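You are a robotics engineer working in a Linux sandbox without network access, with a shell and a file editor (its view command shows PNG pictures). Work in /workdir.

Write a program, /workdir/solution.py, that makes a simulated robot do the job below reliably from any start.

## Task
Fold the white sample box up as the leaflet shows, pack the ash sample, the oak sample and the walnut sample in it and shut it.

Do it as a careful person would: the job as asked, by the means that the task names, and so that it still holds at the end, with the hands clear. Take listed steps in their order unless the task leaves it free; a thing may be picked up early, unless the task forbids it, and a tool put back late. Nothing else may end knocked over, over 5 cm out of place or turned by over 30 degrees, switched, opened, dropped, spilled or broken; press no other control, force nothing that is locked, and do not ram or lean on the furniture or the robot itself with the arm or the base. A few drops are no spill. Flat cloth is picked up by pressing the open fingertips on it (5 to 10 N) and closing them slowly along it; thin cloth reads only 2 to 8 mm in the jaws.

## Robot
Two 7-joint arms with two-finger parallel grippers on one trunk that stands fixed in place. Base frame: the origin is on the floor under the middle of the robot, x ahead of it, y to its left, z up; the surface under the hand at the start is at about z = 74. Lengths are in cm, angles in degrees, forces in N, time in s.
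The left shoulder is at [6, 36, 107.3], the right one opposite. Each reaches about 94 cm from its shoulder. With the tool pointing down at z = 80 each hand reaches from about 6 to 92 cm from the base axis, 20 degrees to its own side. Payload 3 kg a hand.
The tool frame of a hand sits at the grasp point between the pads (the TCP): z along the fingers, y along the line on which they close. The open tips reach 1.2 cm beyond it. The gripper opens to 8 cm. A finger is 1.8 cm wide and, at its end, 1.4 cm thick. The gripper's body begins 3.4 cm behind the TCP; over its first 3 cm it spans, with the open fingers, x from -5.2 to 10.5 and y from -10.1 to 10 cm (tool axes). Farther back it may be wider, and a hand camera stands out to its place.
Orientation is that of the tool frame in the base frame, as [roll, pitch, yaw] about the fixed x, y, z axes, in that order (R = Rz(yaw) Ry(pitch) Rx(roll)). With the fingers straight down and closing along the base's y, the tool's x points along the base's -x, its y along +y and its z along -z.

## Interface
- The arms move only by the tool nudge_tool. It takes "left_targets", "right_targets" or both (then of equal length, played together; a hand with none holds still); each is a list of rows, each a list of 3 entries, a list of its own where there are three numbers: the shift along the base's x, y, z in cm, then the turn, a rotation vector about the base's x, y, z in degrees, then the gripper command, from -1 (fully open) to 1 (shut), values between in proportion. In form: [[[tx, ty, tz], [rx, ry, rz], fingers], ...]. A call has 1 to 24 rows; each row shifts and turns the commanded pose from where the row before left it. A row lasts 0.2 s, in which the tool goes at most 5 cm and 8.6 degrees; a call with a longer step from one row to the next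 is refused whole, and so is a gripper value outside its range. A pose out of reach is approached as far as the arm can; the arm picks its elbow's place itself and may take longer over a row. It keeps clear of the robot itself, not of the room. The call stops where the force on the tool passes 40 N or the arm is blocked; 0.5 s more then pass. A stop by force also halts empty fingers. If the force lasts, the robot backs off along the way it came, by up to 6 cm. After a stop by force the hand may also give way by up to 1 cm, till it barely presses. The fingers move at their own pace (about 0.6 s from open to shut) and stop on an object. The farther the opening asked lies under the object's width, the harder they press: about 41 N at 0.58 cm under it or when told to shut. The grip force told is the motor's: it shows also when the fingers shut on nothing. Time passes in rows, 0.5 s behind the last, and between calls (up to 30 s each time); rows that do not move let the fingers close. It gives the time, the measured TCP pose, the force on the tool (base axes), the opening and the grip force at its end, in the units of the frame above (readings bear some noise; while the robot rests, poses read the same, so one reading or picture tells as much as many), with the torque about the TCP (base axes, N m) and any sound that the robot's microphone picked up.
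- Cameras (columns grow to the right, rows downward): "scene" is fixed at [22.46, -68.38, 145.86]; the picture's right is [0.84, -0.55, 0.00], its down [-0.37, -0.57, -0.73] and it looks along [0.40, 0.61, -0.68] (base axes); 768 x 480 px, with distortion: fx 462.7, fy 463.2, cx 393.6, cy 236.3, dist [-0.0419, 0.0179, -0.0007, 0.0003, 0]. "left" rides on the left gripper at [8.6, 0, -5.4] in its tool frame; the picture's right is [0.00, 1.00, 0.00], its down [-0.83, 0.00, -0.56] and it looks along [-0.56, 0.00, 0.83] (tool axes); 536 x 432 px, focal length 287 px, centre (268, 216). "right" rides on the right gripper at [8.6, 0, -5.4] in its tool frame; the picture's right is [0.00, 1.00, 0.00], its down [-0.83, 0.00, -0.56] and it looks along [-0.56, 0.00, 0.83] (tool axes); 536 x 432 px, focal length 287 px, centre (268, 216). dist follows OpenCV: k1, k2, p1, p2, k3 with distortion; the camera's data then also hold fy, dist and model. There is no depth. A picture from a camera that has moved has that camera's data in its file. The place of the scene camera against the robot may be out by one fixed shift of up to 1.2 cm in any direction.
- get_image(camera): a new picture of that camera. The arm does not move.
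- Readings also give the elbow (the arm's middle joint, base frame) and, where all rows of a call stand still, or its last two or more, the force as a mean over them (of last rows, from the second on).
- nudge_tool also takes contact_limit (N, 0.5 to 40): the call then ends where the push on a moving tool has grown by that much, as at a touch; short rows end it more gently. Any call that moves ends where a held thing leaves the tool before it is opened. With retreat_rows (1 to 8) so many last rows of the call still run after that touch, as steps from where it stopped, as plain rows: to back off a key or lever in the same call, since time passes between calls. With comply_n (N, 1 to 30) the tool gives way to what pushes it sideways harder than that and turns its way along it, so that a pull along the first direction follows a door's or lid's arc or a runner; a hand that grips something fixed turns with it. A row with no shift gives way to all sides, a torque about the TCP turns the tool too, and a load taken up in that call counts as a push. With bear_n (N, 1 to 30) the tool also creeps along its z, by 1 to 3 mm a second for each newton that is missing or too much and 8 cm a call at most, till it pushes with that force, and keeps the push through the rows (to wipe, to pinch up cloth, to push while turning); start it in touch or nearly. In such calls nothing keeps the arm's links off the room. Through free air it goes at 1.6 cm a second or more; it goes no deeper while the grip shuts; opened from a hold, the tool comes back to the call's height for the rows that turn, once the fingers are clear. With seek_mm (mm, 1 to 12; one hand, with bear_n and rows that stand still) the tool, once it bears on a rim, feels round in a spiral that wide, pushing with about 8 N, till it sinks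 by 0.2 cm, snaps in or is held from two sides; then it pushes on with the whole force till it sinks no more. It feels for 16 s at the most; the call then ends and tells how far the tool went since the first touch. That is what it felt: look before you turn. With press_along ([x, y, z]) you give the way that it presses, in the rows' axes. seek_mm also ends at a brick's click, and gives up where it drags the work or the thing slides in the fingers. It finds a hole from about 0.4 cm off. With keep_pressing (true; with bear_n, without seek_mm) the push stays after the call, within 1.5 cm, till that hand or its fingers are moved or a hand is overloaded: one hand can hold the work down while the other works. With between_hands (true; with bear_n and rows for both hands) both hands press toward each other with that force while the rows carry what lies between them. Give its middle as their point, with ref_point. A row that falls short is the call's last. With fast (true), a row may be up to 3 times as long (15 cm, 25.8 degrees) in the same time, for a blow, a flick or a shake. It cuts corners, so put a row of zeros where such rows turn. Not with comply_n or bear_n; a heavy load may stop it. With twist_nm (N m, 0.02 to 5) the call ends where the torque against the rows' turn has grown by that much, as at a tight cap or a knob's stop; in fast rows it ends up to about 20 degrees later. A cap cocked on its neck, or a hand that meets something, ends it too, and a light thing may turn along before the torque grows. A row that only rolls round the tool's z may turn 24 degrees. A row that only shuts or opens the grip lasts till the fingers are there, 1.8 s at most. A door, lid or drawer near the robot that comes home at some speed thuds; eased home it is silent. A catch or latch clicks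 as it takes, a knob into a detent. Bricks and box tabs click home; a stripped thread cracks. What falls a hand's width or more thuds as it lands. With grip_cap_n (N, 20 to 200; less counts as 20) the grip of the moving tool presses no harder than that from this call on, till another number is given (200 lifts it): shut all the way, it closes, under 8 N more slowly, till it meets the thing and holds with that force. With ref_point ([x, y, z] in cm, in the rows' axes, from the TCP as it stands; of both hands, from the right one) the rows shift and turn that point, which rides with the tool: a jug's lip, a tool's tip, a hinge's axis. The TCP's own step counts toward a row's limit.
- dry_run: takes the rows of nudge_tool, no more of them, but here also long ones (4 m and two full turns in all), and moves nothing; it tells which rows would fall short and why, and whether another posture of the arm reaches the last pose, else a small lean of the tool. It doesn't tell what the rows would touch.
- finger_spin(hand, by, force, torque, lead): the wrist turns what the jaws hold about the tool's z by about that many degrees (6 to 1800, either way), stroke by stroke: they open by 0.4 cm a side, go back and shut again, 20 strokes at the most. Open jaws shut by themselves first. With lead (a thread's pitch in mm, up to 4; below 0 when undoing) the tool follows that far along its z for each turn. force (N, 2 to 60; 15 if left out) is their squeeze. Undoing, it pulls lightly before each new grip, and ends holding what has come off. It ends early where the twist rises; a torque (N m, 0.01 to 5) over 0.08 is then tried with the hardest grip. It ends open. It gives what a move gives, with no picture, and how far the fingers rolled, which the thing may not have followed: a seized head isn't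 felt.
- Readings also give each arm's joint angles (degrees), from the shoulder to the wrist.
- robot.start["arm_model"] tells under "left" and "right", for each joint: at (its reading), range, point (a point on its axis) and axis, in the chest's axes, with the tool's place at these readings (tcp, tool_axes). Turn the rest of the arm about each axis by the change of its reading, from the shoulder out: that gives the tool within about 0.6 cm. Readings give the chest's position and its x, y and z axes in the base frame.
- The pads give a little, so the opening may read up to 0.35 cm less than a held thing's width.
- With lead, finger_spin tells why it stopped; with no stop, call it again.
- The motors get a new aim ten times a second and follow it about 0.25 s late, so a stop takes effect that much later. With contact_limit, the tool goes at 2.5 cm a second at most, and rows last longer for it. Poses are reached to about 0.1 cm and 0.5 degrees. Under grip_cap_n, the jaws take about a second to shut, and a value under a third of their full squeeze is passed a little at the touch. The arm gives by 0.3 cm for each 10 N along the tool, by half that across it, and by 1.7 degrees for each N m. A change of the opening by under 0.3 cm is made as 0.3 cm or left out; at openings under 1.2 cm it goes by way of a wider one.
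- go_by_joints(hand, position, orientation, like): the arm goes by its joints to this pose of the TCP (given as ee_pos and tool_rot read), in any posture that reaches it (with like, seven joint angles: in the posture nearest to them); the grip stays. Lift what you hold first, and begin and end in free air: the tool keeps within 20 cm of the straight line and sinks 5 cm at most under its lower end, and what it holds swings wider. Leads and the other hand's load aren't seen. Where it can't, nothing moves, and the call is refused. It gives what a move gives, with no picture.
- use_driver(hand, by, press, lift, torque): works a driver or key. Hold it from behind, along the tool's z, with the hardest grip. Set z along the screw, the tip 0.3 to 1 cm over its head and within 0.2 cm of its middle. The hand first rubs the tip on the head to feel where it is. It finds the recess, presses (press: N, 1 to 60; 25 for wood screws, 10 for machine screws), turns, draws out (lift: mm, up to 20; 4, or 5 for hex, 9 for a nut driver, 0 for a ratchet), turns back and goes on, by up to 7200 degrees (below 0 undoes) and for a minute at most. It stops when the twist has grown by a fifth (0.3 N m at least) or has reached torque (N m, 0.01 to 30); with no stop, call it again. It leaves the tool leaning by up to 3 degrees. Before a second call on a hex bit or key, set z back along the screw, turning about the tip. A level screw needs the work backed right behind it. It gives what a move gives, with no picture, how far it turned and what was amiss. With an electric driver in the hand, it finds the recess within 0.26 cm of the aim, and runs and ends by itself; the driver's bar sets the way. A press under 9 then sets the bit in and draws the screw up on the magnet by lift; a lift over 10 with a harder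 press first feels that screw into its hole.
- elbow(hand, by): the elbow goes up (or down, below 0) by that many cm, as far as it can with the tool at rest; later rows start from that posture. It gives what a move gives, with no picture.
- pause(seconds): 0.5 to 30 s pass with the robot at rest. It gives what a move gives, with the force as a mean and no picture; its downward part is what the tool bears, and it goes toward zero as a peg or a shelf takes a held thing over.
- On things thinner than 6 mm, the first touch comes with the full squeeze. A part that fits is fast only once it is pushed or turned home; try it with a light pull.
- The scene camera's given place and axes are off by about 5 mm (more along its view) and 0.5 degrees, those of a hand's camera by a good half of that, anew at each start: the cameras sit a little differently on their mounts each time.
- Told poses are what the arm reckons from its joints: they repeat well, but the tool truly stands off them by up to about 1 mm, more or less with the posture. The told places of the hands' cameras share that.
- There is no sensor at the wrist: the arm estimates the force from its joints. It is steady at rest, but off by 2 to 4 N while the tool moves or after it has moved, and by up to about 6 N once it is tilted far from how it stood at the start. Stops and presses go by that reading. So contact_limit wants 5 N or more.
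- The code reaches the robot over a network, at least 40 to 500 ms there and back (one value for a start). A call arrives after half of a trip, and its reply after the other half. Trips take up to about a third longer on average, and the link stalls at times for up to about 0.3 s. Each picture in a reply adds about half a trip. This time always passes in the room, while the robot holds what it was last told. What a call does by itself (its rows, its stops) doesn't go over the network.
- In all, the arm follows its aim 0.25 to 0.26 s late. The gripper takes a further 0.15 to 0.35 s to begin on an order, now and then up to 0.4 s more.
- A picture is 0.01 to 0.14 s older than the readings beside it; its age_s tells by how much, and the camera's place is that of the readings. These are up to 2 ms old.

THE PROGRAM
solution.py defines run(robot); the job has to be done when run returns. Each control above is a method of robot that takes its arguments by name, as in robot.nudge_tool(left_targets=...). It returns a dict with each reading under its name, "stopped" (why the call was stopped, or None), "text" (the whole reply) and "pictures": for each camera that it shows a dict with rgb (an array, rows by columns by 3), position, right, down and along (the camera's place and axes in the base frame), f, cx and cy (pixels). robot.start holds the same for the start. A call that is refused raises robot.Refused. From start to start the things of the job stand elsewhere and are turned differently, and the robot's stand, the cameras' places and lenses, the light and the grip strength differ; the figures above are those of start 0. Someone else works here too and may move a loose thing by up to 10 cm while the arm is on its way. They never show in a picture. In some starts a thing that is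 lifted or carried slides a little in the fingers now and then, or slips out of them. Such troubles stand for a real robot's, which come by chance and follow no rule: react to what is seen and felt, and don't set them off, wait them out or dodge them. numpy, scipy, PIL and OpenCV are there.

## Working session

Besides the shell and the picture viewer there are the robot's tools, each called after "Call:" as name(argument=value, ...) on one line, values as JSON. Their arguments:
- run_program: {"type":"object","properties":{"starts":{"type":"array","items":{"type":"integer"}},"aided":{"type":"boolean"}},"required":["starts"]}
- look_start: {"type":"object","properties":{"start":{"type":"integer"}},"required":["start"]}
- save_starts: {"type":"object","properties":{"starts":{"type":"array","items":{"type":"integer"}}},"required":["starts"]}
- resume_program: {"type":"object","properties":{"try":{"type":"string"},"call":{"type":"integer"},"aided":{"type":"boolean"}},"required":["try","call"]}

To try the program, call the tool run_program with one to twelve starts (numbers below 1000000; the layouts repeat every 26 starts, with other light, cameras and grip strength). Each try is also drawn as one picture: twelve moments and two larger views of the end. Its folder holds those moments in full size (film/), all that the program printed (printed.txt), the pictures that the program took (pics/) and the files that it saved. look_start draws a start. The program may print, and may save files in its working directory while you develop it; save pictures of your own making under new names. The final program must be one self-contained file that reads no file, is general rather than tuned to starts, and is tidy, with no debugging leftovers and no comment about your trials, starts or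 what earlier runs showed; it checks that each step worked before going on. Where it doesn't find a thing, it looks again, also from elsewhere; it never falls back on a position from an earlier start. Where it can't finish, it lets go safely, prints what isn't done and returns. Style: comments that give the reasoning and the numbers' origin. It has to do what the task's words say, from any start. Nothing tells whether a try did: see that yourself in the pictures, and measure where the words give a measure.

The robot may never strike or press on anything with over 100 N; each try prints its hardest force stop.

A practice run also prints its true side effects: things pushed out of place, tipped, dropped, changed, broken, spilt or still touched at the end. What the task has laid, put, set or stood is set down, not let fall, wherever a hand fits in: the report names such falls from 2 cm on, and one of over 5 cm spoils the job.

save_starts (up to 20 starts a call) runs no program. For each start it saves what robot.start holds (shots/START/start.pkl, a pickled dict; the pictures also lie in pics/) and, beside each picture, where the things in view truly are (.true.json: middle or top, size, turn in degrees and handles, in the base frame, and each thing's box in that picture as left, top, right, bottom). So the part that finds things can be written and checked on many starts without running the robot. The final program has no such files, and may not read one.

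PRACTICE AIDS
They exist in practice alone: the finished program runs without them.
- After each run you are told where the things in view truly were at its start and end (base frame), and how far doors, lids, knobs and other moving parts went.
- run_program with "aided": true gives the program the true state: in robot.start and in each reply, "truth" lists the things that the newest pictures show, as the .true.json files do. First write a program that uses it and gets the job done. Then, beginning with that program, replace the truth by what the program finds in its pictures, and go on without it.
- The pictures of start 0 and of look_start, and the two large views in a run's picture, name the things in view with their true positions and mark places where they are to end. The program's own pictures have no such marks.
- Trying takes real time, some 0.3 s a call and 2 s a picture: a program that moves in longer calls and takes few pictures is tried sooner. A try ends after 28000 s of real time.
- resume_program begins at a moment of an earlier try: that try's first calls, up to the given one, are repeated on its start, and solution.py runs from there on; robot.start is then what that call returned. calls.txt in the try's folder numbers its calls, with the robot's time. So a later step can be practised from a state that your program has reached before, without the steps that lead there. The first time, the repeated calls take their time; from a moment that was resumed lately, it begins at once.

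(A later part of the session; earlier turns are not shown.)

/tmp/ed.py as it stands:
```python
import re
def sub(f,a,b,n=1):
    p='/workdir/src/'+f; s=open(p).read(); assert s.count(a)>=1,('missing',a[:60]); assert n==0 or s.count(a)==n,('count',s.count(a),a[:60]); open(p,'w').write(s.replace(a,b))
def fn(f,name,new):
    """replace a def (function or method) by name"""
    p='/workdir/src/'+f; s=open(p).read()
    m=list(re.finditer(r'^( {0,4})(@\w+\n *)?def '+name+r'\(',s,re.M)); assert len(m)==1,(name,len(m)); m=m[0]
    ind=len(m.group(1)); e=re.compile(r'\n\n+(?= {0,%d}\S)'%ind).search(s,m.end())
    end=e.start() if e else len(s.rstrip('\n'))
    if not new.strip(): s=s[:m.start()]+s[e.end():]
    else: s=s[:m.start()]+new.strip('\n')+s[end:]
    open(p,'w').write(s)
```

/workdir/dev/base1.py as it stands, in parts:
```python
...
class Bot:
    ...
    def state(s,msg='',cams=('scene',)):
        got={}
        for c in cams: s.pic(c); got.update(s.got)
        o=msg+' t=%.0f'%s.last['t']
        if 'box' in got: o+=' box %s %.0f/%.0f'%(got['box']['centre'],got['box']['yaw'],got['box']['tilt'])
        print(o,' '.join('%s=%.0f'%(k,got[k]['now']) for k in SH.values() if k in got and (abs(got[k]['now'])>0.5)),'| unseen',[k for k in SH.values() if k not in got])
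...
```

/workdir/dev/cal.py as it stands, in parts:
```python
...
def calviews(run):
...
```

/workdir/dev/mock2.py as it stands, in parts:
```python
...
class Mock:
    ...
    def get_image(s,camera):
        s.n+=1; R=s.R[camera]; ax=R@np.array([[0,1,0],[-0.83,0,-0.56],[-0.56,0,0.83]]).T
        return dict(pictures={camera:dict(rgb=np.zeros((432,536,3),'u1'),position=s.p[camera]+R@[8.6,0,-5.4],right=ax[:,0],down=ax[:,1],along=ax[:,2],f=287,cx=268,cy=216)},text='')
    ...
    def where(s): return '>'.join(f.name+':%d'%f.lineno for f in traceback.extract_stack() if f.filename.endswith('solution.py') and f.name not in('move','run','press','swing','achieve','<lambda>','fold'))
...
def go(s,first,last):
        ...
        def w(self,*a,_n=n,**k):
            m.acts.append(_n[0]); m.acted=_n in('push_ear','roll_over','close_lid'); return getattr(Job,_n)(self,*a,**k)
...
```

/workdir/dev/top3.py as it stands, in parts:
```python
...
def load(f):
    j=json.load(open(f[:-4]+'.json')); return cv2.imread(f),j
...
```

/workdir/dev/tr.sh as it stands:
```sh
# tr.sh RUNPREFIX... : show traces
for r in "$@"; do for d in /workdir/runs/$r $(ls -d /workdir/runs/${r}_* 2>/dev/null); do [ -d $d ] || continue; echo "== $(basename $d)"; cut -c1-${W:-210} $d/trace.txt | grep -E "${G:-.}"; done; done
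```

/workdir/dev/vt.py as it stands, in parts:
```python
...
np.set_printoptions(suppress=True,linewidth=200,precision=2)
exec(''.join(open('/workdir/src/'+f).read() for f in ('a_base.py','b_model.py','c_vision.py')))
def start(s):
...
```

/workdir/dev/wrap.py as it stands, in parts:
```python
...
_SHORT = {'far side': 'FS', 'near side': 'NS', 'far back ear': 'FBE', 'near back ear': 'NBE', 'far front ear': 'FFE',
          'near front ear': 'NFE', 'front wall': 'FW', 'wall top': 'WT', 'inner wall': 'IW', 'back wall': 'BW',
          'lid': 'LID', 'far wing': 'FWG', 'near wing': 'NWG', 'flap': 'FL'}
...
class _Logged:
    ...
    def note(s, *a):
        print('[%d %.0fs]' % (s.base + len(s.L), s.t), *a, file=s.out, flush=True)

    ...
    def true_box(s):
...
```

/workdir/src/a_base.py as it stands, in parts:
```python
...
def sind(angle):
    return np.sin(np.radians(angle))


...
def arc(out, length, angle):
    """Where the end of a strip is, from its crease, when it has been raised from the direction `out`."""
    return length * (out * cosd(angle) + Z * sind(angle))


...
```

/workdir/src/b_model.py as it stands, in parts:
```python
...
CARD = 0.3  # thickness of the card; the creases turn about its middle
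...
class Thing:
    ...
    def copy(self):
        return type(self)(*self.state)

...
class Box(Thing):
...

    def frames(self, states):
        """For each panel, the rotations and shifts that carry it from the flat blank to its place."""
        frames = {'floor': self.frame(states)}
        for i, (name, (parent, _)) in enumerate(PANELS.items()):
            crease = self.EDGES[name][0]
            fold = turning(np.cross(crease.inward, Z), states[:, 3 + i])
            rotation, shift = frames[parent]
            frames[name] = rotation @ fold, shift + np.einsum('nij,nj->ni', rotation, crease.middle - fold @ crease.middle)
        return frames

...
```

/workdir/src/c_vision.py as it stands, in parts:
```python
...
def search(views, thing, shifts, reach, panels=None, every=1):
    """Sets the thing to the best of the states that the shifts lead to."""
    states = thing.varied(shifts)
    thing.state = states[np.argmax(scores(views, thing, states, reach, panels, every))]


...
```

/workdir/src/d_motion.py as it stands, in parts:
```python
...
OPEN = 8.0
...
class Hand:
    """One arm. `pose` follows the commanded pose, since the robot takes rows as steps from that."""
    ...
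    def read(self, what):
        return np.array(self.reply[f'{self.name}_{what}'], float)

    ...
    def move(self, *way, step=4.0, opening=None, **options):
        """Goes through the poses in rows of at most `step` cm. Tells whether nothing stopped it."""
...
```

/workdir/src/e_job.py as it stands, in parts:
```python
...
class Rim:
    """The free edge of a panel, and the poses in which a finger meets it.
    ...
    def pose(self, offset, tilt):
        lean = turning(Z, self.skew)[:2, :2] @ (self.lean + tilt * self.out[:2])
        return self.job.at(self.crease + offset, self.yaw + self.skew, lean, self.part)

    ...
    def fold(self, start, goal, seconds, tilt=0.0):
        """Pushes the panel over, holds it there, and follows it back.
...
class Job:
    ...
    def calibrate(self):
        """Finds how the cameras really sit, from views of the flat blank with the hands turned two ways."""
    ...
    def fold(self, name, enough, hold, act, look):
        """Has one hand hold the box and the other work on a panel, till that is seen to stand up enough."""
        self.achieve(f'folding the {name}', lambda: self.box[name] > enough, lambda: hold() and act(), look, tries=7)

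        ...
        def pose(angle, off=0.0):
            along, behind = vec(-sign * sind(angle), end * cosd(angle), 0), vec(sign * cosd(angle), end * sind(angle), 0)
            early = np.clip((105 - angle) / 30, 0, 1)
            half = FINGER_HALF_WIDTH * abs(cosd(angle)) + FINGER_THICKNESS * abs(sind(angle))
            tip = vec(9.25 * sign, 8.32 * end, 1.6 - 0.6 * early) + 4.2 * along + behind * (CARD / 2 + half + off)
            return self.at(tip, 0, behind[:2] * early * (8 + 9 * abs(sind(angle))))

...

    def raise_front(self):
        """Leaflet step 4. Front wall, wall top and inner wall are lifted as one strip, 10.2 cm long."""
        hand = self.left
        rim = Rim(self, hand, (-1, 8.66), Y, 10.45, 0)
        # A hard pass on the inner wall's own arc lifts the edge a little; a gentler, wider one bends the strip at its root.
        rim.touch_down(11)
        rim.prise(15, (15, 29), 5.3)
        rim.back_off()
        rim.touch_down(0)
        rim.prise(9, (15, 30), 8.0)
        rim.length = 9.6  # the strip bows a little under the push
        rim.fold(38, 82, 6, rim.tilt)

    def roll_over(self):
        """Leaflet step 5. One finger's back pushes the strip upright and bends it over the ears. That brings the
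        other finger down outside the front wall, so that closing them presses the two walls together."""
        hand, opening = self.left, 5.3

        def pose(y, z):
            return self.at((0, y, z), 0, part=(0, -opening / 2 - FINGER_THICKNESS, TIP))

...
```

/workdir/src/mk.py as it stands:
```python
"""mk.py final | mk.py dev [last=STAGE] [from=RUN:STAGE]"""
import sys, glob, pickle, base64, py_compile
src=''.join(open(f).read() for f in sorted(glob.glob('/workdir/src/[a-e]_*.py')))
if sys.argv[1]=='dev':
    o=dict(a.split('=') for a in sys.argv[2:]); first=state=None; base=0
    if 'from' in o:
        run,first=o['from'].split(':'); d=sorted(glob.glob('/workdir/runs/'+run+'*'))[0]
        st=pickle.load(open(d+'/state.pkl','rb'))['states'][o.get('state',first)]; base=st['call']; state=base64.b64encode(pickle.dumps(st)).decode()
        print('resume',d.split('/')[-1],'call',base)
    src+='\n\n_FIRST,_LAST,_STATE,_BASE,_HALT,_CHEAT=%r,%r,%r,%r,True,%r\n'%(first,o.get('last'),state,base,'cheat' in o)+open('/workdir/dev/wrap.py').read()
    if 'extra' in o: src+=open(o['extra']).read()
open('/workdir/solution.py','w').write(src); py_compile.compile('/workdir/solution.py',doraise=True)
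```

```bash
cd /workdir
cat > /tmp/fixm.py <<'EOF'
import sys; sys.argv=['x']
__name__='m'
exec(open('/workdir/dev/cal.py').read())
for run in ('044_start1','044_start18'):
    V,M,T,S=calviews(run)
    b=Box(*S['states']['fold_sides']['box']); calibrate(V,b,[M['left'],M['right']])
    print(run,b.state[:3],M)
    for k,st in S['states'].items():
        if k in ('fold_sides','fold_ears','fold_front','end'):
            for h in M: st[h]=(M[h].tolist(),)+tuple(st[h][1:])
    for f in S['fits']:
        if 'fold' in f['tag']:
            p=f['pics'][0]; hand='left' if p['position'][1]>f['before'][1] else 'right'; f['mount']=M[hand].copy()
    pickle.dump(S,open('/workdir/runs/'+run+'/state.pkl','wb'))
EOF
python3 /tmp/fixm.py
cat > /tmp/e.py <<'EOF'
exec(open('/workdir/dev/ed.py').read())
fn('e_job.py','meeting','''
    def meeting(self, angle, off=0.0, tilt=0.0, overlap=0.9):
        """The finger's face meets the edge, `overlap` cm from its tip. Once the panel is steeper, the tip meets that."""
        steep = max(angle, 90 - tilt)
        edge = Z * CARD / 2 + arc(self.out, self.length, angle) + arc(self.out, CARD / 2, angle - 90)
        return self.pose(edge - arc(self.out, overlap, steep) + arc(self.out, off, steep - 90), tilt)
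''')
fn('e_job.py','raise_front','''
    def raise_front(self):
        """Leaflet step 4. Front wall, wall top and inner wall are raised as one strip.

        A push of over 8 N on its edge would buckle the strip, and less doesn't take it along by friction. So the
        right hand tips the box up by its side, and the left one sets a sloping finger under the edge. That rises
        a little faster than the edge, which slides down on it and so is lifted rather than pushed.
        """
        hand, level, (length, angle) = self.left, self.right.pose, self.box.front_strip()
        rim, start = Rim(self, hand, (-6.5, 8.66), Y, length, 0), max(angle, 13)
        rim.tilt = 20
        way = [rim.meeting(start + 20 * share, 0, rim.tilt, 1.6 - 0.7 * share) for share in np.linspace(0, 1, 6)]
        self.right.move(level + length * (sind(start) - sind(angle)) / 0.855 * Z, step=0.7)  # the far side stays down
        ready = hand.go(way[0] + 1.2 * Y, OPEN) and hand.move(way[0], step=0.4, contact_limit=12)
        self.right.move(level + -0.2 * Z, step=0.7)
        if not ready:
            raise Blocked
        hand.move(*way, step=0.5, contact_limit=15)
        rim.fold(start + 20, 84, 6, rim.tilt)
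''')
sub('b_model.py','''    def frames(self, states):''','''    def front_strip(self):
        """How far the inner wall's free edge is from the front wall's foot, and at what angle over the table."""
        angles = np.cumsum([self['front wall'], self['wall top'], self['inner wall']])
        _, out, up = sum(arc(Y, length, angle) for length, angle in zip((4.9, 0.68, 4.71), angles))
        return math.hypot(out, up), math.degrees(math.atan2(up, out))

    def frames(self, states):''')
EOF
python3 /tmp/e.py
cat > dev/x3.py <<'EOF'

_rm=Hand.move
def _mv(self,*a,**k):
    ok=_rm(self,*a,**k); w=_R.where()
    if re.search(_WATCH,w) and '>go' not in w and '>rise' not in w:
        r=_R; r.fresh={}; r.get_image(camera='scene'); T=r.fresh
        r.note('   .',w.split('>')[-1],self.name[0],self.read('ee_pos'),self.read('wrist_force').round(0),r.true_box(),' '.join('%s=%.0f'%(_SHORT[p],T[p]['now']) for p in _SHOW if p in T),'tilt',T.get('box',{}).get('tilt'))
    return ok
Hand.move=_mv
import re
EOF
cat > /tmp/w.py <<'EOF'
_WATCH,_SHOW='raise_front|roll_over',('front wall','wall top','inner wall','near side','far side')
EOF
cat /tmp/w.py dev/x3.py > /tmp/x.py; python3 src/mk.py dev cheat=1 from=044_start18:fold_front last=fold_front extra=/tmp/x.py; sed -n 1,142p dev/mock2.py
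```

```text
044_start1 [56.33 -4.2  -0.97] {'left': array([-0.11,  0.04, -0.18, -0.02, -0.07,  0.08]), 'right': array([ 0.63, -0.01, -0.07, -0.21, -0.14, -0.2 ])}
044_start18 [64.95 -0.19 -1.04] {'left': array([-0.04,  0.2 ,  0.15, -0.14, -0.61, -0.08]), 'right': array([ 0.75,  0.21, -0.12,  0.34, -0.09, -0.25])}
resume 044_start18 call 281
"""kinematic stand-in with faked vision: mock2.py LAYOUTS [first stage] [last stage]"""
import sys,pickle,traceback,glob,json,os; sys.path.insert(0,'/workdir/dev')
import kin, numpy as np
from scipy.spatial.transform import Rotation as Rot
np.set_printoptions(suppress=True,linewidth=200,precision=1)
G={}; src=''.join(open(f).read() for f in sorted(glob.glob('/workdir/src/[a-e]_*.py'))); open('/tmp/solution.py','w').write(src)
exec(compile(src,'/tmp/solution.py','exec'),G); globals().update({k:v for k,v in G.items() if not k.startswith('__')})
class Refused(Exception): pass
def world(s):
    f=f'/workdir/shots/{s}/world.pkl'
    if os.path.exists(f): return pickle.load(open(f,'rb'))
    st=pickle.load(open(f'/workdir/shots/{s}/start.pkl','rb')); T={}
    for g in glob.glob(f'/workdir/shots/{s}/pics/*.true.json'):
        for t in json.load(open(g))['things']: T[t['name']]=t
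    v=[View(st['pictures'][c],np.zeros(6)) for c in ('left','right')]; b=T['white sample box']; box=(*b['centre'][:2],wrap(b['yaw']-180))
    e=None
    for w in (v,[v[0],v[0]],[v[1],v[1]]):
        e=find_table_edge(w,Box(*box))
        if e and abs(wrap(e-38.5,5))<1.2 and 37<e<55: break
    else: e=None
    W=dict(box=box,edge=e,obst=find_obstacles(v,Box(*box),e or 43.5),samples=[(*t['centre'][:2],t['yaw']) for k,t in sorted(T.items()) if k.endswith(' sample')])
    pickle.dump(W,open(f,'wb')); return W
class Mock:
    Refused=Refused
    def __init__(s,start):
        s.M=kin.model(start); d=pickle.load(open(f'/workdir/shots/{start}/start.pkl','rb')); s.W=W=world(start)
        s.q={h:np.radians(d[h+'_joint angles']) for h in s.M}; s.w={h:8.0 for h in s.M}; s.keep={h:False for h in s.M}
        s.p={h:np.array(d[h+'_ee_pos']) for h in s.M}; s.R={h:Rot.from_euler('xyz',d[h+'_tool_rot'],degrees=True).as_matrix() for h in s.M}
        s.F={h:[0,0,0] for h in s.M}; s.t=0; s.n=0; s.start=s.reply(); s.samples=[Sample(*x) for x in W['samples']]; s.held=None; s.said=set(); s.acts=[]
    def say(s,*a):
        w=s.where()
        if (w,a[0][:4]) not in s.said: s.said.add((w,a[0][:4])); print('   ',s.n,w,*a)
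    def reply(s,stopped=None):
        r=dict(stopped=stopped,text='click',t=s.t)
        for h in s.M:
            r.update({h+'_ee_pos':list(s.p[h]),h+'_tool_rot':list(Rot.from_matrix(s.R[h]).as_euler('xyz',degrees=True)),h+'_wrist_force':s.F[h],h+'_gripper_width':s.w[h],h+'_joint angles':list(np.degrees(s.q[h]))})
            if s.keep[h]: r[h+'_still pressing with']=1
        return r
    def get_image(s,camera):
        s.n+=1; R=s.R[camera]; ax=R@np.array([[0,1,0],[-0.83,0,-0.56],[-0.56,0,0.83]]).T
        return dict(pictures={camera:dict(rgb=np.zeros((432,536,3),'u1'),position=s.p[camera]+R@[8.6,0,-5.4],right=ax[:,0],down=ax[:,1],along=ax[:,2],f=287,cx=268,cy=216)},text='')
    def pause(s,seconds): s.n+=1; s.t+=seconds; return s.reply()
    def gaps(s):
        B=[kin.body(s.M[x],s.q[x],s.w[x]) for x in s.M]; d,u,v=kin.gap(*B); worst=(d,kin.NAMES[u],kin.NAMES[v]); o=(99,'')
        ob=s.W['obst']
        if len(ob):
            front=ob[ob[:,0]<np.percentile(ob[:,0],40)]
            for b in B:
                h=np.clip(b[:,2]-74,0,27); d=np.hypot(s.tree.query(b[:,:2]-np.outer(0.42*h,[1,0]))[0]*0.92,np.maximum(b[:,2]-74-27,0))-b[:,3]; o=min(o,(d.min(),kin.NAMES[d.argmin()]))
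        return worst,o
    def go_by_joints(s,hand,position,orientation,like):
        s.n+=1; h=hand; a=s.M[h]; p=np.array(position); R=Rot.from_euler('xyz',orientation,degrees=True).as_matrix(); qp=np.radians(like); s.keep[h]=False
        q,e=a.ik(p,R,qp,it=120,pull=0.2,qp=qp); worst=(99,); ob=(99,); dev=0; low=0; q0=s.q[h]; p0=s.p[h]
        if e>0.3: s.say('refused swing',h,p); raise Refused()
        for k in np.linspace(0,1,9):
            s.q[h]=q0+k*(q-q0); pe=a.fk(s.q[h])[0]; u=(p-p0); t=np.clip((pe-p0)@u/max(u@u,1e-9),0,1); dev=max(dev,np.linalg.norm(pe-p0-t*u)); low=min(low,pe[2]-min(p[2],p0[2]))
            g,o=s.gaps(); worst=min(worst,g); ob=min(ob,o)
        s.p[h]=p; s.R[h]=R; s.t+=2.5
        if worst[0]<2.5 or dev>12 or min(p[2],p0[2])+low<83 or ob[0]<1: s.say('swing',h,'dev %.1f low %.1f'%(dev,low),'gap %.1f %s/%s'%worst,'leaflet %.1f'%ob[0])
        return s.reply()
    def where(s): return '>'.join(f.name+':%d'%f.lineno for f in traceback.extract_stack() if f.filename.endswith('solution.py') and f.name not in('move','run','press','swing','achieve','<lambda>','fold'))
    def nudge_tool(s,left_targets=None,right_targets=None,**k):
        s.n+=1; h,rows=('left',left_targets) if left_targets else ('right',right_targets); assert 1<=len(rows)<=24
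        s.F[h]=list(-k['bear_n']*np.array(k['press_along'])) if 'bear_n' in k else [0,0,0]; s.keep[h]='keep_pressing' in k
        worst=(99,); ob=(99,); bad=None; stopped=None; low=99; where=s.where()
        for d,rv,g in rows:
            assert np.linalg.norm(d)<=5.001 and np.linalg.norm(rv)<=8.6 and -1<=g<=1,(d,rv,g)
            s.p[h]=s.p[h]+d; s.R[h]=Rot.from_rotvec(rv,degrees=True).as_matrix()@s.R[h]; s.w[h]=4*(1-g)
            tips=min((s.p[h]+s.R[h]@np.array([x,sg*(s.w[h]/2+1.0),1.2]))[2] for sg in (-1,1) for x in (-.9,.9))
            under=[m for m in s.samples if m.gap(s.p[h]+s.R[h]@[0,0,1.2])<1] if h=='left' else []
            if h=='left':
                if g==1 and 'pick' in where and under: s.held=under[0]
                if s.held and g<1: s.held=None
                m=s.held or (under[0] if under and 'drag' in where and 'bear_n' in k else None)
                if m: m.state[:2]+=d[:2]; m.state[2]+=rv[2]
                if s.held: s.w[h]=3.9
                if 'spread' in where and s.w[h]>4.7:
                    for m in s.samples:
                        l=s.job.box.local(m.centre)
                        if max(abs(l))<8: m.state[:2]=s.job.box.point((6*np.sign(l[0]),l[1],0))[:2]
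            if g==1 and 'grip_cap_n' in k and not s.held: s.pinch=h
            if g<1 and getattr(s,'pinch',0)==h: s.pinch=None
            if g==1 and ('hold_side' in where or 'raise_back' in where) and not s.held: s.w[h]=0.3
            floor=75.7 if 'drag' in where else 74.1
            if k.get('contact_limit',99)<8.5 and d[2]<-0.05 and tips<floor and not ('touch_down' in where and (s.p[h]+s.R[h]@[0,0,1.2])[0]-4<s.W['edge']): s.p[h][2]+=floor-tips; stopped='touch'
            s.q[h],e=s.M[h].ik(s.p[h],s.R[h],s.q[h],it=30); q=np.degrees(s.q[h])
            if e>0.3: bad='unreachable by %.1f q=%s'%(e,q.round())
            elif q[3]<30: bad=bad or 'stretched q4=%.0f'%q[3]
            elif q[3]>166: bad=bad or 'cramped q4=%.0f'%q[3]
            elif q[5]<12: bad=bad or 'wrist singular q6=%.0f'%q[5]
            hs=kin.hand_spheres(s.p[h],s.R[h],s.w[h])[:18]; low=min(low,(hs[:,2]-hs[:,3]).min()-74)
            g_,o=s.gaps(); worst=min(worst,g_); ob=min(ob,o); s.t+=0.2
            if stopped: break
        s.t+=0.7
        o=[h[0]+' '+bad] if bad else []
        if worst[0]<2.5: o.append('gap %.1f %s/%s'%worst)
        if ob[0]<0.8: o.append('leaflet %.1f %s'%ob)
        if low<0.6: o.append('low %.1f'%low)
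        if o: s.say(*o)
        return s.reply(stopped)
NOM={'far side':(33,83),'near side':(33,83),'far back ear':(86,),'near back ear':(86,),'far front ear':(86,),'near front ear':(86,),'front wall':(42,89.5),'far wing':(90,),'near wing':(90,),'flap':(59,),'back wall':(34,),'lid':(92,)}
def go(s,first,last):
    m=Mock(s); W=m.W; W['edge']=38.5+5*round((W['edge']-38.5)/5); m.tree=spatial.KDTree(np.r_[W['obst'],[[200,0]]])
    def samples_in(view,middle,half):
        o=[]
        for i,t in enumerate(m.samples):
            if np.all(abs(t.state[:2]-middle[:2])<np.add(half,1.5)) and view.covers(view.project(t.rim)[0]).all(): c=t.copy(); c.fit=0.9; c.darkness=i; o.append(c)
        return o
    def fit(self,views,panels=(),*a,**k):
        for p in panels:
            if m.acted and p in NOM and not (p=='lid' and 'back wall' in panels) and not('side' in p and len(panels)>1): self.box[p]=next((a for a in NOM[p] if a>self.box[p]+1),NOM[p][-1])
            n=sum(view.in_sight(self.box,[p])[1].sum() for view in views)
            if n<8 and p!='wall top': m.say('sees only',n,'of',p)
        m.acted=False
        return True
    G.update(samples_in=samples_in,find_blank=lambda v:Box(*W['box']),find_table_edge=lambda *a:W['edge'],find_obstacles=lambda *a:W['obst'],agreement=lambda *a:1,close_in=lambda *a:0,refine=lambda *a:0)
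    class J(Job): pass
    J.fit=fit; m.acted=False
    for n in ('bring','drag','push_blank','push_ear','roll_over','close_lid'):
        def w(self,*a,_n=n,**k):
            m.acts.append(_n[0]); m.acted=_n in('push_ear','roll_over','close_lid'); return getattr(Job,_n)(self,*a,**k)
        setattr(J,n,w)
    rf=RF
    def f(self,*a,**k): m.acted=True; return rf(self,*a,**k)
    Rim.fold=f
    op=m.pause
    def pause(seconds):
        if seconds>=10: m.acted=True
        return op(seconds)
    m.pause=pause
    m.job=job=J(m); S=['survey','clear_table','place_blank','calibrate','fold_sides','fold_ears','fold_front','fold_lid_rims','raise_back','pack','shut']
    print('layout',s,'edge %.1f'%W['edge'],np.array(W['box']))
    try:
        for n in S[:S.index(last)+1]: getattr(job,n)()
        if last=='shut':
            for h in (job.left,job.right): h.rise(13)
            for h in (job.left,job.right): h.withdraw()
    except Stuck as e: print('    STUCK',e)
    print('    done',''.join(m.acts),m.n,'calls %d s'%m.t,job.box.state[:3],[x.state[:2].round().tolist() for x in m.samples] if last!='shut' else '')
RF=Rim.fold
if __name__=='__main__':
    for s in eval(sys.argv[1]): go(s,None,sys.argv[2] if len(sys.argv)>2 else 'shut')
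```

Call:
resume_program(try="044_start18", call=281, aided=true)

```text
start 18: the program ran to its end; ended at 779 s after 140 calls; force stops 1, the hardest at 47 N; side effects: none; picture: runs/046_start18/film.png
truly, at the start (base frame, cm): white sample box middle [70.2, -5.5, 74.1], turned -163.0 degrees; ash sample middle [62.6, 22.2, 74.8], turned 89.0 degrees; white sample box inside top [70.3, -5.6, 74.3], turned -163.0 degrees; oak sample middle [70.3, 26.2, 74.8], turned -90.0 degrees; walnut sample middle [92.1, 29.4, 74.8], turned -119.0 degrees; white sample box right side middle [59.1, -8.9, 74.1], turned to 0.0 degrees (shut 90.0, open 0.0); white sample box inner wall middle [65.3, 10.5, 74.1], turned to -0.0 degrees (shut 90.0, open 0.0); white sample box right front ear middle [55.8, 1.8, 74.1], turned to -0.0 degrees (shut 90.0, open 0.0); white sample box wall top middle [66.1, 7.8, 74.1], turned to -0.0 degrees (shut 90.0, open 0.0); white sample box right back ear middle [62.4, -19.5, 74.1], turned to 0.0 degrees (shut 90.0, open 0.0); white sample box front wall middle [66.9, 5.2, 74.1], turned to -0.0 degrees (shut 90.0, open 0.0); white sample box back wall middle [73.5, -16.1, 74.1], turned to -0.0 degrees (shut 90.0, open 0.0); white sample box right lid wing middle [66.6, -29.7, 74.1], turned to 0.0 degrees (shut 90.0, open 0.0); white sample box left front ear middle [77.9, 8.7, 74.1], turned to -0.0 degrees (shut 90.0, open 0.0)
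truly, at the end (base frame, cm): white sample box middle [65.5, -2.2, 74.1], turned -179.0 degrees; ash sample middle [59.9, 29.3, 74.8], turned 90.0 degrees; white sample box inside top [65.5, -2.4, 74.3], turned -179.0 degrees; oak sample middle [68.0, 29.2, 74.8], turned -90.0 degrees; walnut sample middle [92.1, 29.4, 74.8], turned -119.0 degrees; white sample box right back ear middle [59.2, -10.9, 76.7], turned to 84.9 degrees (shut 90.0, open 0.0); white sample box right side middle [56.3, -2.4, 76.6], turned to 88.4 degrees (shut 90.0, open 0.0); white sample box back wall middle [65.7, -13.4, 74.1], turned to -0.0 degrees (shut 90.0, open 0.0); white sample box wall top middle [65.4, 6.1, 79.2], turned to 69.8 degrees (shut 90.0, open 0.0); white sample box right front ear middle [59.1, 6.0, 76.7], turned to 89.6 degrees (shut 90.0, open 0.0); white sample box left back ear middle [72.1, -10.7, 76.7], turned to 85.9 degrees (shut 90.0, open 0.0); white sample box inner wall middle [65.4, 5.7, 76.9], turned to 108.7 degrees (shut 90.0, open 0.0); white sample box front wall middle [65.4, 6.4, 76.6], turned to 89.8 degrees (shut 90.0, open 0.0); white sample box right lid wing middle [55.2, -24.4, 74.2], turned to 0.2 degrees (shut 90.0, open 0.0); white sample box left side middle [74.8, -2.1, 76.6], turned to 88.4 degrees (shut 90.0, open 0.0); white sample box left front ear middle [71.7, 6.2, 76.7], turned to 89.6 degrees (shut 90.0, open 0.0)
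truly, parts that move: white sample box right side turns from 90 (shut) to 0 (open) degrees: 0 at the start, 0 to 90.3 on the way, 88.4 at the end; white sample box inner wall turns from 90 (shut) to 0 (open) degrees: -0 at the start, -0 to 109.2 on the way, 108.7 at the end; white sample box right front ear turns from 90 (shut) to 0 (open) degrees: -0 at the start, -0 to 99.9 on the way, 89.6 at the end; white sample box wall top turns from 90 (shut) to 0 (open) degrees: -0 at the start, -0.2 to 97.1 on the way, 69.8 at the end; white sample box right back ear turns from 90 (shut) to 0 (open) degrees: 0 at the start, 0 to 85.9 on the way, 84.9 at the end; white sample box front wall turns from 90 (shut) to 0 (open) degrees: -0 at the start, -0.2 to 90.9 on the way, 89.8 at the end; white sample box back wall turns from 90 (shut) to 0 (open) degrees: -0 at the start, -2.2 to 0.6 on the way, -0 at the end; white sample box right lid wing turns from 90 (shut) to 0 (open) degrees: 0 at the start, 0 to 0.2 on the way, 0.2 at the end
```

```bash
cd /workdir && sh dev/tr.sh 046
```

```text
== 046_start18
[281 583s] ## fold_front
[291 597s] fit ok ag 0.46 [65.5 -0.3 -0.7] err [-0.04 -0.21  0.14] FW=2/0(1.00) WT=-6/-0(0.00) IW=1(1.00) ~NS=77/90  cpu 0.5
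[293 600s]    . raise_front:1156 r [56.3 -6.  80.4] [ 2.  1. -1.] [65.4 -0.1 -0.6] FW=0 WT=-0 IW=0 NS=83 FS=77 tilt 7
[298 610s]    . raise_front:1157 l [59.3 15.  77.2] [ 2.  8. -0.] [65.5 -0.5 -0.7] FW=1 WT=-0 IW=0 NS=83 tilt 7
[300 612s]    . raise_front:1158 r [56.4 -6.2 77.8] [-2. -5.  9.] [65.6 -0.3 -0.6] FW=7 WT=5 IW=4 NS=90 tilt 0
[302 616s]    . raise_front:1161 l [59.2 13.5 81.3] [ 2.  3. -2.] [65.6 -0.1 -0.7] FW=26 WT=9 IW=8 NS=90 tilt 0
[304 622s]    . fold:751 l [59.2  6.3 86. ] [ 1.  2. -0.] [65.7 -0.2 -0.7] FW=78 WT=7 IW=6 NS=90 tilt 0
[307 631s]    . fold:753 l [59.3 13.3 82.3] [0. 0. 1.] [65.7 -0.1 -0.7] FW=44 WT=1 IW=1 NS=90 tilt 0
[313 639s] fit ok ag 0.47 [65.5 -0.3 -0.7] err [-0.16 -0.22 -0.02] FW=46/44(0.38) WT=-3/1(0.00) IW=0/1(0.98)  cpu 0.5
[318 653s]    . roll_over:1177 l [65.7 12.8 84.2] [ 1.  4. -1.] [65.7 -0.2 -1. ] FW=86 WT=4 IW=4 NS=90 FS=77 tilt 0
[320 657s]    . roll_over:1179 l [65.7  8.1 80.6] [2. 2. 4.] [65.7 -0.3 -1.1] FW=91 WT=68 IW=22 NS=90 FS=86 tilt 0
[322 659s]    . roll_over:1181 l [65.6  7.9 80.6] [ 3. -1.  4.] [65.7 -0.3 -1.3] FW=86 WT=73 IW=22 NS=90 FS=86 tilt 0
[324 661s]    . roll_over:1181 l [65.6  7.9 80.6] [ 2. -1.  4.] [65.7 -0.3 -1.3] FW=81 WT=77 IW=22 NS=90 FS=86 tilt 0
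[326 663s]    . roll_over:1181 l [65.6  7.9 80.6] [ 3. -1.  3.] [65.7 -0.2 -1.1] FW=77 WT=79 IW=23 NS=90 FS=87 tilt 0
[329 669s]   ! fold_front>fold>roll_over:1183 stopped in row 9 (left hand): the force on the tool passed its limit at 47 N (the readings are from after the stop); the commanded pose is now the mea
[330 669s]    . roll_over:1183 l [65.7  7.7 80.4] [-0.  2.  6.] [65.8 -0.3 -1.1] FW=77 WT=88 IW=17 NS=89 FS=89 tilt 0
[332 671s]    . roll_over:1184 l [65.7  7.7 80.5] [2. 1. 5.] [65.8 -0.1 -1. ] FW=76 WT=87 IW=17 NS=88 FS=88 tilt 0
[334 672s]    . roll_over:1190 l [65.7  7.8 80.5] [-0.  2.  7.] [65.8 -0.1 -0.8] FW=77 WT=86 IW=15 NS=88 FS=88 tilt 0
[336 674s]    . roll_over:1190 l [65.7  7.6 80.4] [1. 0. 6.] [65.8 -0.1 -0.8] FW=77 WT=87 IW=18 NS=89 FS=89 tilt 0
[338 676s]    . roll_over:1190 l [65.7  7.7 80.6] [-2.  2.  7.] [65.8 -0.1 -0.8] FW=78 WT=86 IW=13 NS=88 FS=88 tilt 0
[340 677s]    . roll_over:1190 l [65.7  7.7 80.4] [ 1. -0.  6.] [65.8  0.  -0.8] FW=77 WT=87 IW=19 NS=89 FS=89 tilt 0
[342 679s]    . roll_over:1190 l [65.7  7.7 80.5] [0. 0. 6.] [65.8  0.  -0.8] FW=78 WT=88 IW=16 NS=88 FS=88 tilt 0
[344 681s]    . roll_over:1190 l [65.8  7.8 80.6] [-0.  1.  8.] [65.8  0.  -0.6] FW=79 WT=85 IW=12 NS=88 FS=88 tilt 0
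[346 682s]    . roll_over:1190 l [65.8  7.6 80.4] [2. 1. 4.] [65.8  0.1 -0.6] FW=77 WT=88 IW=20 NS=90 FS=90 tilt 0
[348 684s]    . roll_over:1190 l [65.8  7.7 80.5] [0. 1. 6.] [65.8  0.1 -0.6] FW=78 WT=87 IW=16 NS=88 FS=88 tilt 0
[350 686s]    . roll_over:1190 l [65.8  7.7 80.6] [-1.  1. 10.] [65.8  0.1 -0.6] FW=81 WT=85 IW=12 NS=87 FS=87 tilt 0
[352 688s]    . roll_over:1190 l [65.7  7.7 80.4] [1. 0. 5.] [65.8  0.3 -0.6] FW=77 WT=88 IW=20 NS=90 FS=90 tilt 0
[354 690s]    . roll_over:1191 l [65.7  7.7 80.5] [2. 1. 3.] [65.8  0.2 -0.5] FW=79 WT=86 IW=16 NS=88 FS=88 tilt 0
[356 692s]    . roll_over:1192 l [65.7  7.8 80.6] [2. 1. 0.] [65.8 -1.5 -0.5] FW=82 WT=82 IW=16 NS=87 FS=87 tilt 0
[363 702s] fit ok ag 0.32 [65.1 -1.2 -0.1] err [-0.63  1.29 -0.15] FW=64/51(0.07) WT=2/49(0.05) IW=102/10(0.71) ~FS=90/82 ~NS=90/83  cpu 0.6
[371 714s] fit ok ag 0.47 [65.8 -1.   0.2] err [0.08 1.42 0.21] FW=70/51(0.96) WT=27/49(0.00) IW=10/10(0.52) ~NS=83/90  cpu 0.7
[376 728s]    . roll_over:1177 l [65.7 10.6 84.2] [ 1.  1. -0.] [65.7 -2.4  0. ] FW=58 WT=51 IW=10 NS=90 FS=82 tilt 0
[378 733s]    . roll_over:1179 l [65.7  5.8 79.7] [1. 1. 6.] [65.7 -2.4  0.2] FW=82 WT=88 IW=23 NS=90 FS=92 tilt 0
[380 735s]    . roll_over:1181 l [65.6  5.7 79.7] [ 1. -3.  5.] [65.6 -2.2  0.6] FW=81 WT=86 IW=26 NS=90 FS=91 tilt 0
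[382 737s]    . roll_over:1181 l [65.7  5.7 79.8] [-0. -3.  5.] [65.6 -2.2  0.6] FW=82 WT=86 IW=28 NS=90 FS=90 tilt 0
[384 738s]    . roll_over:1181 l [65.7  5.8 79.8] [ 1. -1.  6.] [65.6 -2.2  0.5] FW=84 WT=86 IW=32 NS=90 FS=90 tilt 0
[388 745s]    . roll_over:1183 l [65.7  6.1 76.7] [1. 2. 8.] [65.6 -1.6  0.6] FW=89 WT=97 IW=62 NS=90 FS=90 tilt 0
[390 748s]    . roll_over:1184 l [65.7  6.1 76.7] [0. 2. 8.] [65.6 -2.3  0.5] FW=90 WT=72 IW=108 NS=88 FS=88 tilt 0
[392 749s]    . roll_over:1190 l [65.7  6.1 76.7] [2. 2. 7.] [65.6 -2.3  0.6] FW=90 WT=72 IW=108 NS=88 FS=88 tilt 2
[394 751s]    . roll_over:1190 l [65.7  6.  76.7] [-1.  3.  7.] [65.6 -2.3  0.6] FW=90 WT=76 IW=104 NS=89 FS=89 tilt 0
[396 752s]    . roll_over:1190 l [65.7  6.1 76.7] [1. 2. 6.] [65.6 -2.5  0.6] FW=90 WT=72 IW=108 NS=88 FS=88 tilt 7
[398 754s]    . roll_over:1190 l [65.7  6.  76.7] [-0.  0.  6.] [65.6 -2.4  0.6] FW=90 WT=78 IW=102 NS=89 FS=89 tilt 0
[400 756s]    . roll_over:1190 l [65.7  6.  76.6] [1. 0. 6.] [65.6 -2.3  0.6] FW=90 WT=73 IW=107 NS=88 FS=88 tilt 0
[402 758s]    . roll_over:1190 l [65.7  6.  76.7] [1. 0. 4.] [65.6 -2.6  0.6] FW=90 WT=73 IW=107 NS=88 FS=88 tilt 9
[404 759s]    . roll_over:1190 l [65.7  6.  76.6] [1. 1. 4.] [65.6 -2.3  0.6] FW=90 WT=78 IW=102 NS=89 FS=89 tilt 0
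[406 761s]    . roll_over:1190 l [65.7  6.  76.6] [0. 0. 4.] [65.6 -2.3  0.6] FW=90 WT=72 IW=109 NS=88 FS=88 tilt 0
[408 763s]    . roll_over:1190 l [65.7  6.1 76.6] [ 3. -1.  3.] [65.6 -2.6  0.6] FW=90 WT=71 IW=109 NS=88 FS=88 tilt 11
[410 765s]    . roll_over:1190 l [65.7  6.  76.7] [1. 0. 4.] [65.6 -2.3  0.6] FW=90 WT=76 IW=104 NS=89 FS=89 tilt 1
[412 766s]    . roll_over:1191 l [65.7  6.1 76.5] [1. 1. 5.] [65.6 -2.3  0.6] FW=90 WT=72 IW=109 NS=88 FS=88 tilt 0
[414 768s]    . roll_over:1192 l [65.6  6.  76.5] [1. 0. 0.] [65.5 -2.2  1. ] FW=90 WT=70 IW=109 NS=88 FS=88 tilt 0
[421 778s] fit ok ag 0.44 [65.3 -2.3  0.8] err [-0.16 -0.06 -0.17] FW=96/90(0.58) WT=30/70(0.21) IW=157/109(0.53)  cpu 0.7
[421 778s] ## end
```

```bash
cd /workdir && python3 - <<'EOF'
import pickle
L=pickle.load(open('runs/046_start18/log.pkl','rb'))
for i in (320,378,388): 
    r=L[i-282]['r']; print(i,L[i-282]['tag'],r['stopped'],len(L[i-282]['kw'].get('left_targets',[])),r['left_ee_pos'],r['right_wrist_force']) 
for i in (319,377,387): 
    r=L[i-282]['r']; print(i,L[i-282]['tag'],r['stopped'],len(L[i-282]['kw'].get('left_targets',[])),r['left_ee_pos'],r['right_wrist_force'],r['text'][:300]) 
EOF
grep -n "def roll" -A32 dev/steps.py | head -70; ls runs/046_start18/pics | head -40; cat dev/mont.py
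```

```text
150:def roll(g,h,x=0,w=5.3,rest=42):
151-    b=g.box
152-    P=lambda y,z: b.pose((x,y,z),0,(0,0),(0,-w/2-1.4,1.2))
153-    E=lambda a,off=0: P(8.66+10.2*cosd(a)+off,10.2*sind(a)-1.2)
154-    travel(h,E(rest,2.0),w,high=13)
155-    h.move(*[E(a) for a in np.linspace(rest,88,7)],step=1.0,contact_limit=15); g.info(h,'up'); g.look('',('scene','left'))
156-    for y,z in ((7.0,8.4),(5.5,7.0),(4.3,5.4),(4.3,3.8),(4.3,2.3)):
157-        h.move(P(y,z),step=0.7,contact_limit=25); g.info(h,'over'); g.look('',('scene','left'))
158-    for o in (4,3,2):
159-        h.move(opening=o); g.info(h,'close'); g.look('',('scene','left'))
160-
161-
162-class Edge:
163-    """free edge of a panel and the hand that works it"""
164-    def __init__(s,g,h,hinge,out,L,yaw,lean,opening=8):
165-        s.g,s.h,s.hinge,s.out,s.L,s.yaw,s.lean,s.opening=g,h,vec(*hinge,0),out,L,yaw,np.array(lean,float),opening
166-    def P(s,p,tilt=0):
167-        b=s.g.box; lean=s.lean+tilt*s.out[:2]; R=b.pose((0,0,0),s.yaw,lean).R; o=b.R@s.out
168-        ref=pad(R,o,s.opening) if s.opening else vec(-math.copysign(0.9,R[:,0]@o),0,1.2)
169-        return b.pose(s.hinge+p,s.yaw,lean,ref)
170-    def E(s,a,off=0.0,tilt=2.5):
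171-        if a<=90: return s.P(Z*(0.15-0.9)+arc(s.out,s.L,a)+s.out*(0.15*sind(a)+off),tilt)
172-        return s.P(Z*0.15+arc(s.out,s.L-0.9,a)+arc(s.out,0.15+off,a-90),tilt)
173-    def prise(s,push,stages,tilt):
174-        g,h=s.g,s.h; o=g.box.R@s.out
175-        start=s.P(s.out*(s.L+0.6),tilt)
176-        travel(h,start+Z*0.8,s.opening,high=s.high); s.high=0
177-        if not h.move(start+Z*-0.9,step=0.15,contact_limit=5): h.move(h.pose+Z*-0.08)
178-        idle=h.read('wrist_force')@o
179-        h.bear(push,-o,wait=10); a0=0
180-        for a in stages:
181-            n=math.ceil(s.L*math.radians(a-a0)/(0.14 if a<=30 else 0.25)/(s.L/4.5)**0.6); p=h.pose+-arc(o,s.L,a0)
182-            h.bear(push,-o,*[p+arc(o,s.L,v) for v in np.linspace(a0,a,n+1)[1:]],wait=0); a0=a
328_scene.json
328_scene.png
335_left.json
335_left.png
337_left.json
337_left.png
338_scene.json
338_scene.png
340_scene.json
340_scene.png
345_scene.json
345_scene.png
347_scene.json
347_scene.png
349_scene.json
349_scene.png
351_scene.json
351_scene.png
354_scene.json
354_scene.png
357_left.json
357_left.png
359_left.json
359_left.png
360_scene.json
360_scene.png
365_scene.json
365_scene.png
367_scene.json
367_scene.png
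369_scene.json
369_scene.png
371_scene.json
371_scene.png
373_scene.json
373_scene.png
377_scene.json
377_scene.png
379_scene.json
379_scene.png
import cv2,glob,sys,numpy as np,os
# usage: mont.py run cam cols scale [crop l t r b] [sel i,j,..]
run=sorted(glob.glob('runs/*'))[-1] if sys.argv[1]=='-' else glob.glob('runs/'+sys.argv[1]+'*')[0]
cam,cols,sc=sys.argv[2],int(sys.argv[3]),float(sys.argv[4])
a=sys.argv[5:]
f=sorted(glob.glob(f'{run}/pics/*{cam}.png' if cam!='all' else f'{run}/pics/*.png'))
crop=None
if 'crop' in a: i=a.index('crop'); crop=list(map(int,a[i+1:i+5]))
if 'sel' in a:
    q=a[a.index('sel')+1]
    f=f[slice(*[int(x) if x else None for x in q.split(':')])] if ':' in q else [f[int(i)] for i in q.split(',')]
ims=[]
for x in f:
    im=cv2.imread(x)
    if crop: im=im[crop[1]:crop[3],crop[0]:crop[2]]
    im=cv2.resize(im,None,fx=sc,fy=sc,interpolation=cv2.INTER_CUBIC if sc>1 else cv2.INTER_AREA)
    cv2.putText(im,os.path.basename(x)[:-4],(3,14),0,.5,(0,0,255),1); ims.append(im)
H=max(i.shape[0] for i in ims);W=max(i.shape[1] for i in ims)
ims=[cv2.copyMakeBorder(i,0,H-i.shape[0],0,W-i.shape[1],0) for i in ims]
while len(ims)%cols: ims.append(ims[0]*0)
cv2.imwrite('v/a.png',np.vstack([np.hstack(ims[i:i+cols]) for i in range(0,len(ims),cols)]))
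print(run,len(f))Traceback (most recent call last):
  File "<stdin>", line 4, in <module>
KeyError: 'left_ee_pos'
```

```bash
cd /workdir && python3 - <<'EOF'
import pickle
L=pickle.load(open('runs/046_start18/log.pkl','rb'))
for i in (319,377,387): 
    r=L[i-282]['r']; print(i,L[i-282]['tag'],r['stopped'],len(L[i-282]['kw'].get('left_targets',[])),r['left_ee_pos'],r['right_wrist_force'],r['text'][:100]) 
import glob
for run in ('028','029','030'):
  L=pickle.load(open(glob.glob('runs/'+run+'*')[0]+'/log.pkl','rb'))
  for l in L:
    r=l['r']
    if l['call']=='nudge_tool' and 'left_targets' in l['kw']: last=(l['kw'].get('contact_limit'),r['left_ee_pos'],r['left_wrist_force'],r['left_gripper_width'],bool(r['stopped']))
    if l['call']=='get_image' and l['kw']['camera']=='scene' and 'truth' in r:
        T={t['name'].replace('white sample box ',''):t.get('now') for t in r['truth']}
        if (T.get('front wall') or 0)>70: print(run,last,[T.get(k) for k in('front wall','wall top','inner wall','right side','left side')])
EOF
python3 dev/mont.py 046 scene 2 2.4 crop 300 130 560 320 sel 8,9,12,13
```

```text
319 fold_front>fold>roll_over:1179 stopped in row 14 (left hand): the force on the tool changed by as much as was asked; the commanded pose now lies on the row's line, as far along as the tool got 15 [65.69, 8.08, 80.56] [0.2, -2.2, 0.8] t: 657.2
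left_ee_pos: [65.69, 8.08, 80.56]
left_tool_rot: [-179.3, 0.0, 179.0]
left_wrist_force: [1.
377 fold_front>fold>roll_over:1179 stopped in row 15 (left hand): the force on the tool changed by as much as was asked; the commanded pose now lies on the row's line, as far along as the tool got 15 [65.69, 5.76, 79.7] [-0.6, 0.4, 1.2] t: 733.1
left_ee_pos: [65.69, 5.76, 79.7]
left_tool_rot: [-179.2, 0.3, 179.6]
left_wrist_force: [1.0
387 fold_front>fold>roll_over:1183 None 11 [65.71, 6.1, 76.68] [0.2, -0.5, 0.1] t: 745.4
left_ee_pos: [65.71, 6.1, 76.68]
left_tool_rot: [179.3, -0.4, -179.5]
left_wrist_force: [1.
028 (25, [49.81, 6.2, 83.63], [-0.5, 3.0, 1.1], 5.25, False) [76.1, 47.1, 8.3, 89.9, 78.6]
028 (25, [49.78, 4.62, 82.33], [-0.5, 0.6, 4.3], 5.25, False) [81.4, 61.3, 12.1, 89.9, 79.6]
028 (25, [49.77, 3.4, 80.81], [-0.7, 1.9, 4.7], 5.28, False) [89.9, 72.9, 13.3, 89.8, 85.4]
028 (25, [49.83, 3.31, 79.4], [-0.5, 2.4, 9.8], 5.25, False) [90.5, 94.0, 15.5, 89.8, 91.6]
028 (25, [49.77, 3.31, 77.75], [0.6, -1.0, 4.0], 5.28, False) [90.5, 97.9, 37.5, 90.0, 90.4]
028 (None, [49.72, 3.29, 77.65], [-0.3, -1.9, 3.3], 4.02, False) [90.4, 98.0, 43.6, 90.0, 90.4]
028 (None, [49.73, 3.24, 77.68], [-0.6, -2.9, 3.2], 3.06, False) [90.1, 97.8, 48.9, 90.0, 90.4]
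028 (None, [49.77, 3.31, 77.57], [-0.1, -1.9, 1.5], 2.04, False) [89.7, 97.5, 60.0, 89.9, 90.4]
029 (None, [49.77, 3.31, 77.57], [-0.1, -1.9, 1.5], 2.04, False) [89.7, 97.5, 60.0, 89.9, 90.4]
029 (None, [49.84, 3.51, 77.64], [0.1, 1.4, 3.4], 1.86, False) [88.8, 93.5, 67.0, 89.6, 89.6]
029 (None, [49.87, 3.49, 77.68], [-0.1, 0.0, 4.6], 1.71, False) [89.8, 85.9, 76.6, 89.0, 89.0]
029 (None, [49.87, 3.5, 77.68], [-0.3, 0.1, 4.7], 1.68, False) [89.8, 85.2, 77.6, 89.0, 89.0]
029 (None, [49.87, 3.52, 77.69], [0.6, 0.0, 0.7], 3.99, False) [87.0, 76.3, 64.1, 88.4, 88.4]
030 (None, [49.77, 3.51, 89.93], [0.1, 1.9, 0.8], 3.99, False) [89.7, 97.5, 60.0, 89.9, 90.4]
runs/046_start18 4
```

View /workdir/v/a.png

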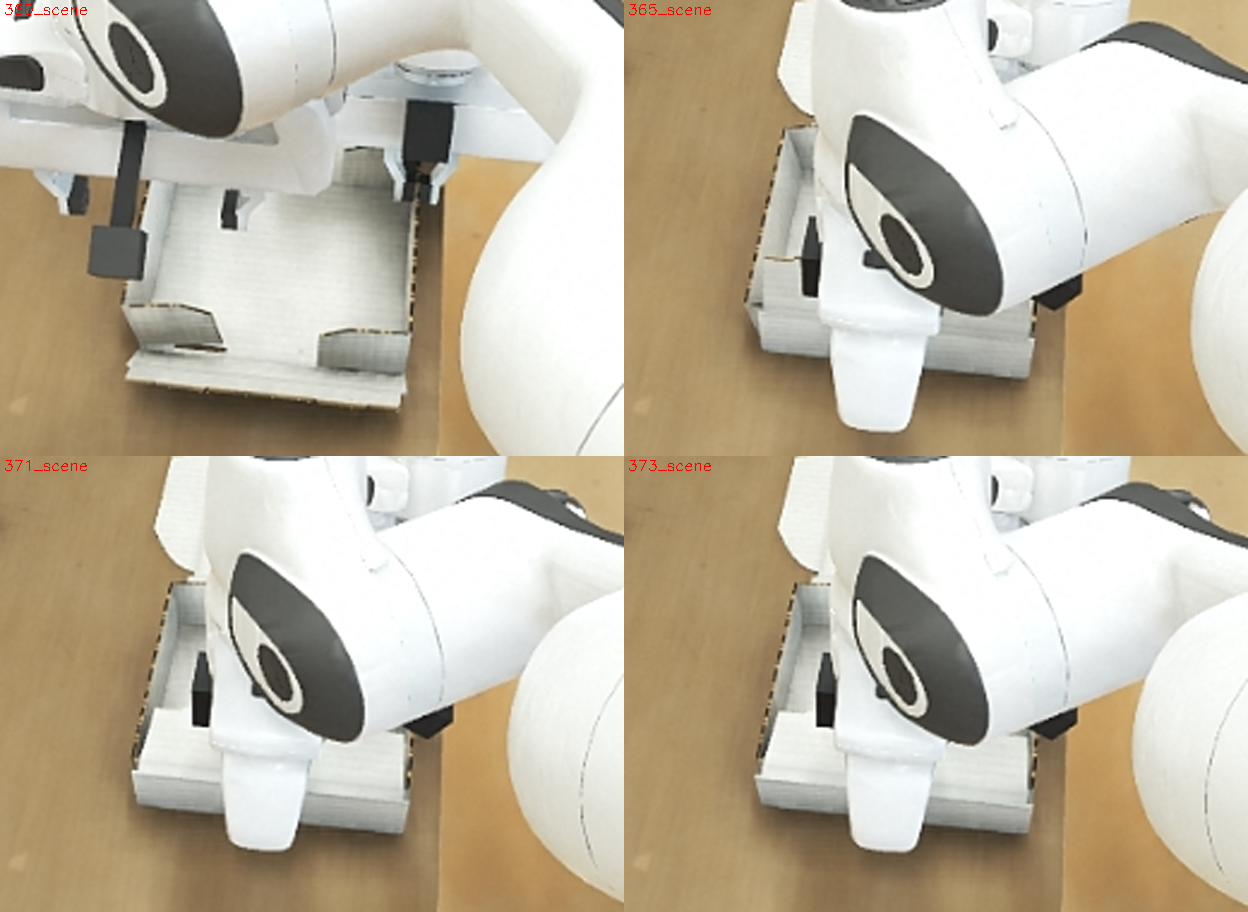

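```bash
cd /workdir && python3 - <<'EOF'
import pickle,glob
for run in ('030','046'):
  L=pickle.load(open(glob.glob('runs/'+run+'*')[0]+'/log.pkl','rb'))
  for i,l in enumerate(L):
    r=l['r']
    if 'heard' in r.get('text',''): print('   HEARD',i,[x for x in r['text'].split('\n') if 'heard' in x])
    if l['call']=='nudge_tool' and 'left_targets' in l['kw']: last=(r['left_ee_pos'],r['left_tool_rot'],r['left_wrist_force'],r['left_wrist_torque'][0],r['left_gripper_width'],bool(r['stopped']))
    if l['call']=='get_image' and l['kw']['camera']=='scene' and 'truth' in r and (run=='030' or i>104):
        T={t['name'].replace('white sample box ',''):t for t in r['truth']}
        print(run,i,last,[T.get(k,{}).get('now') for k in('front wall','wall top','inner wall','right side','left side')])
print(T.keys()); print(T['inner wall'])
EOF
```

```text
Traceback (most recent call last):
  File "<stdin>", line 10, in <module>
NameError: name 'last' is not defined. Did you mean: 'list'?
```

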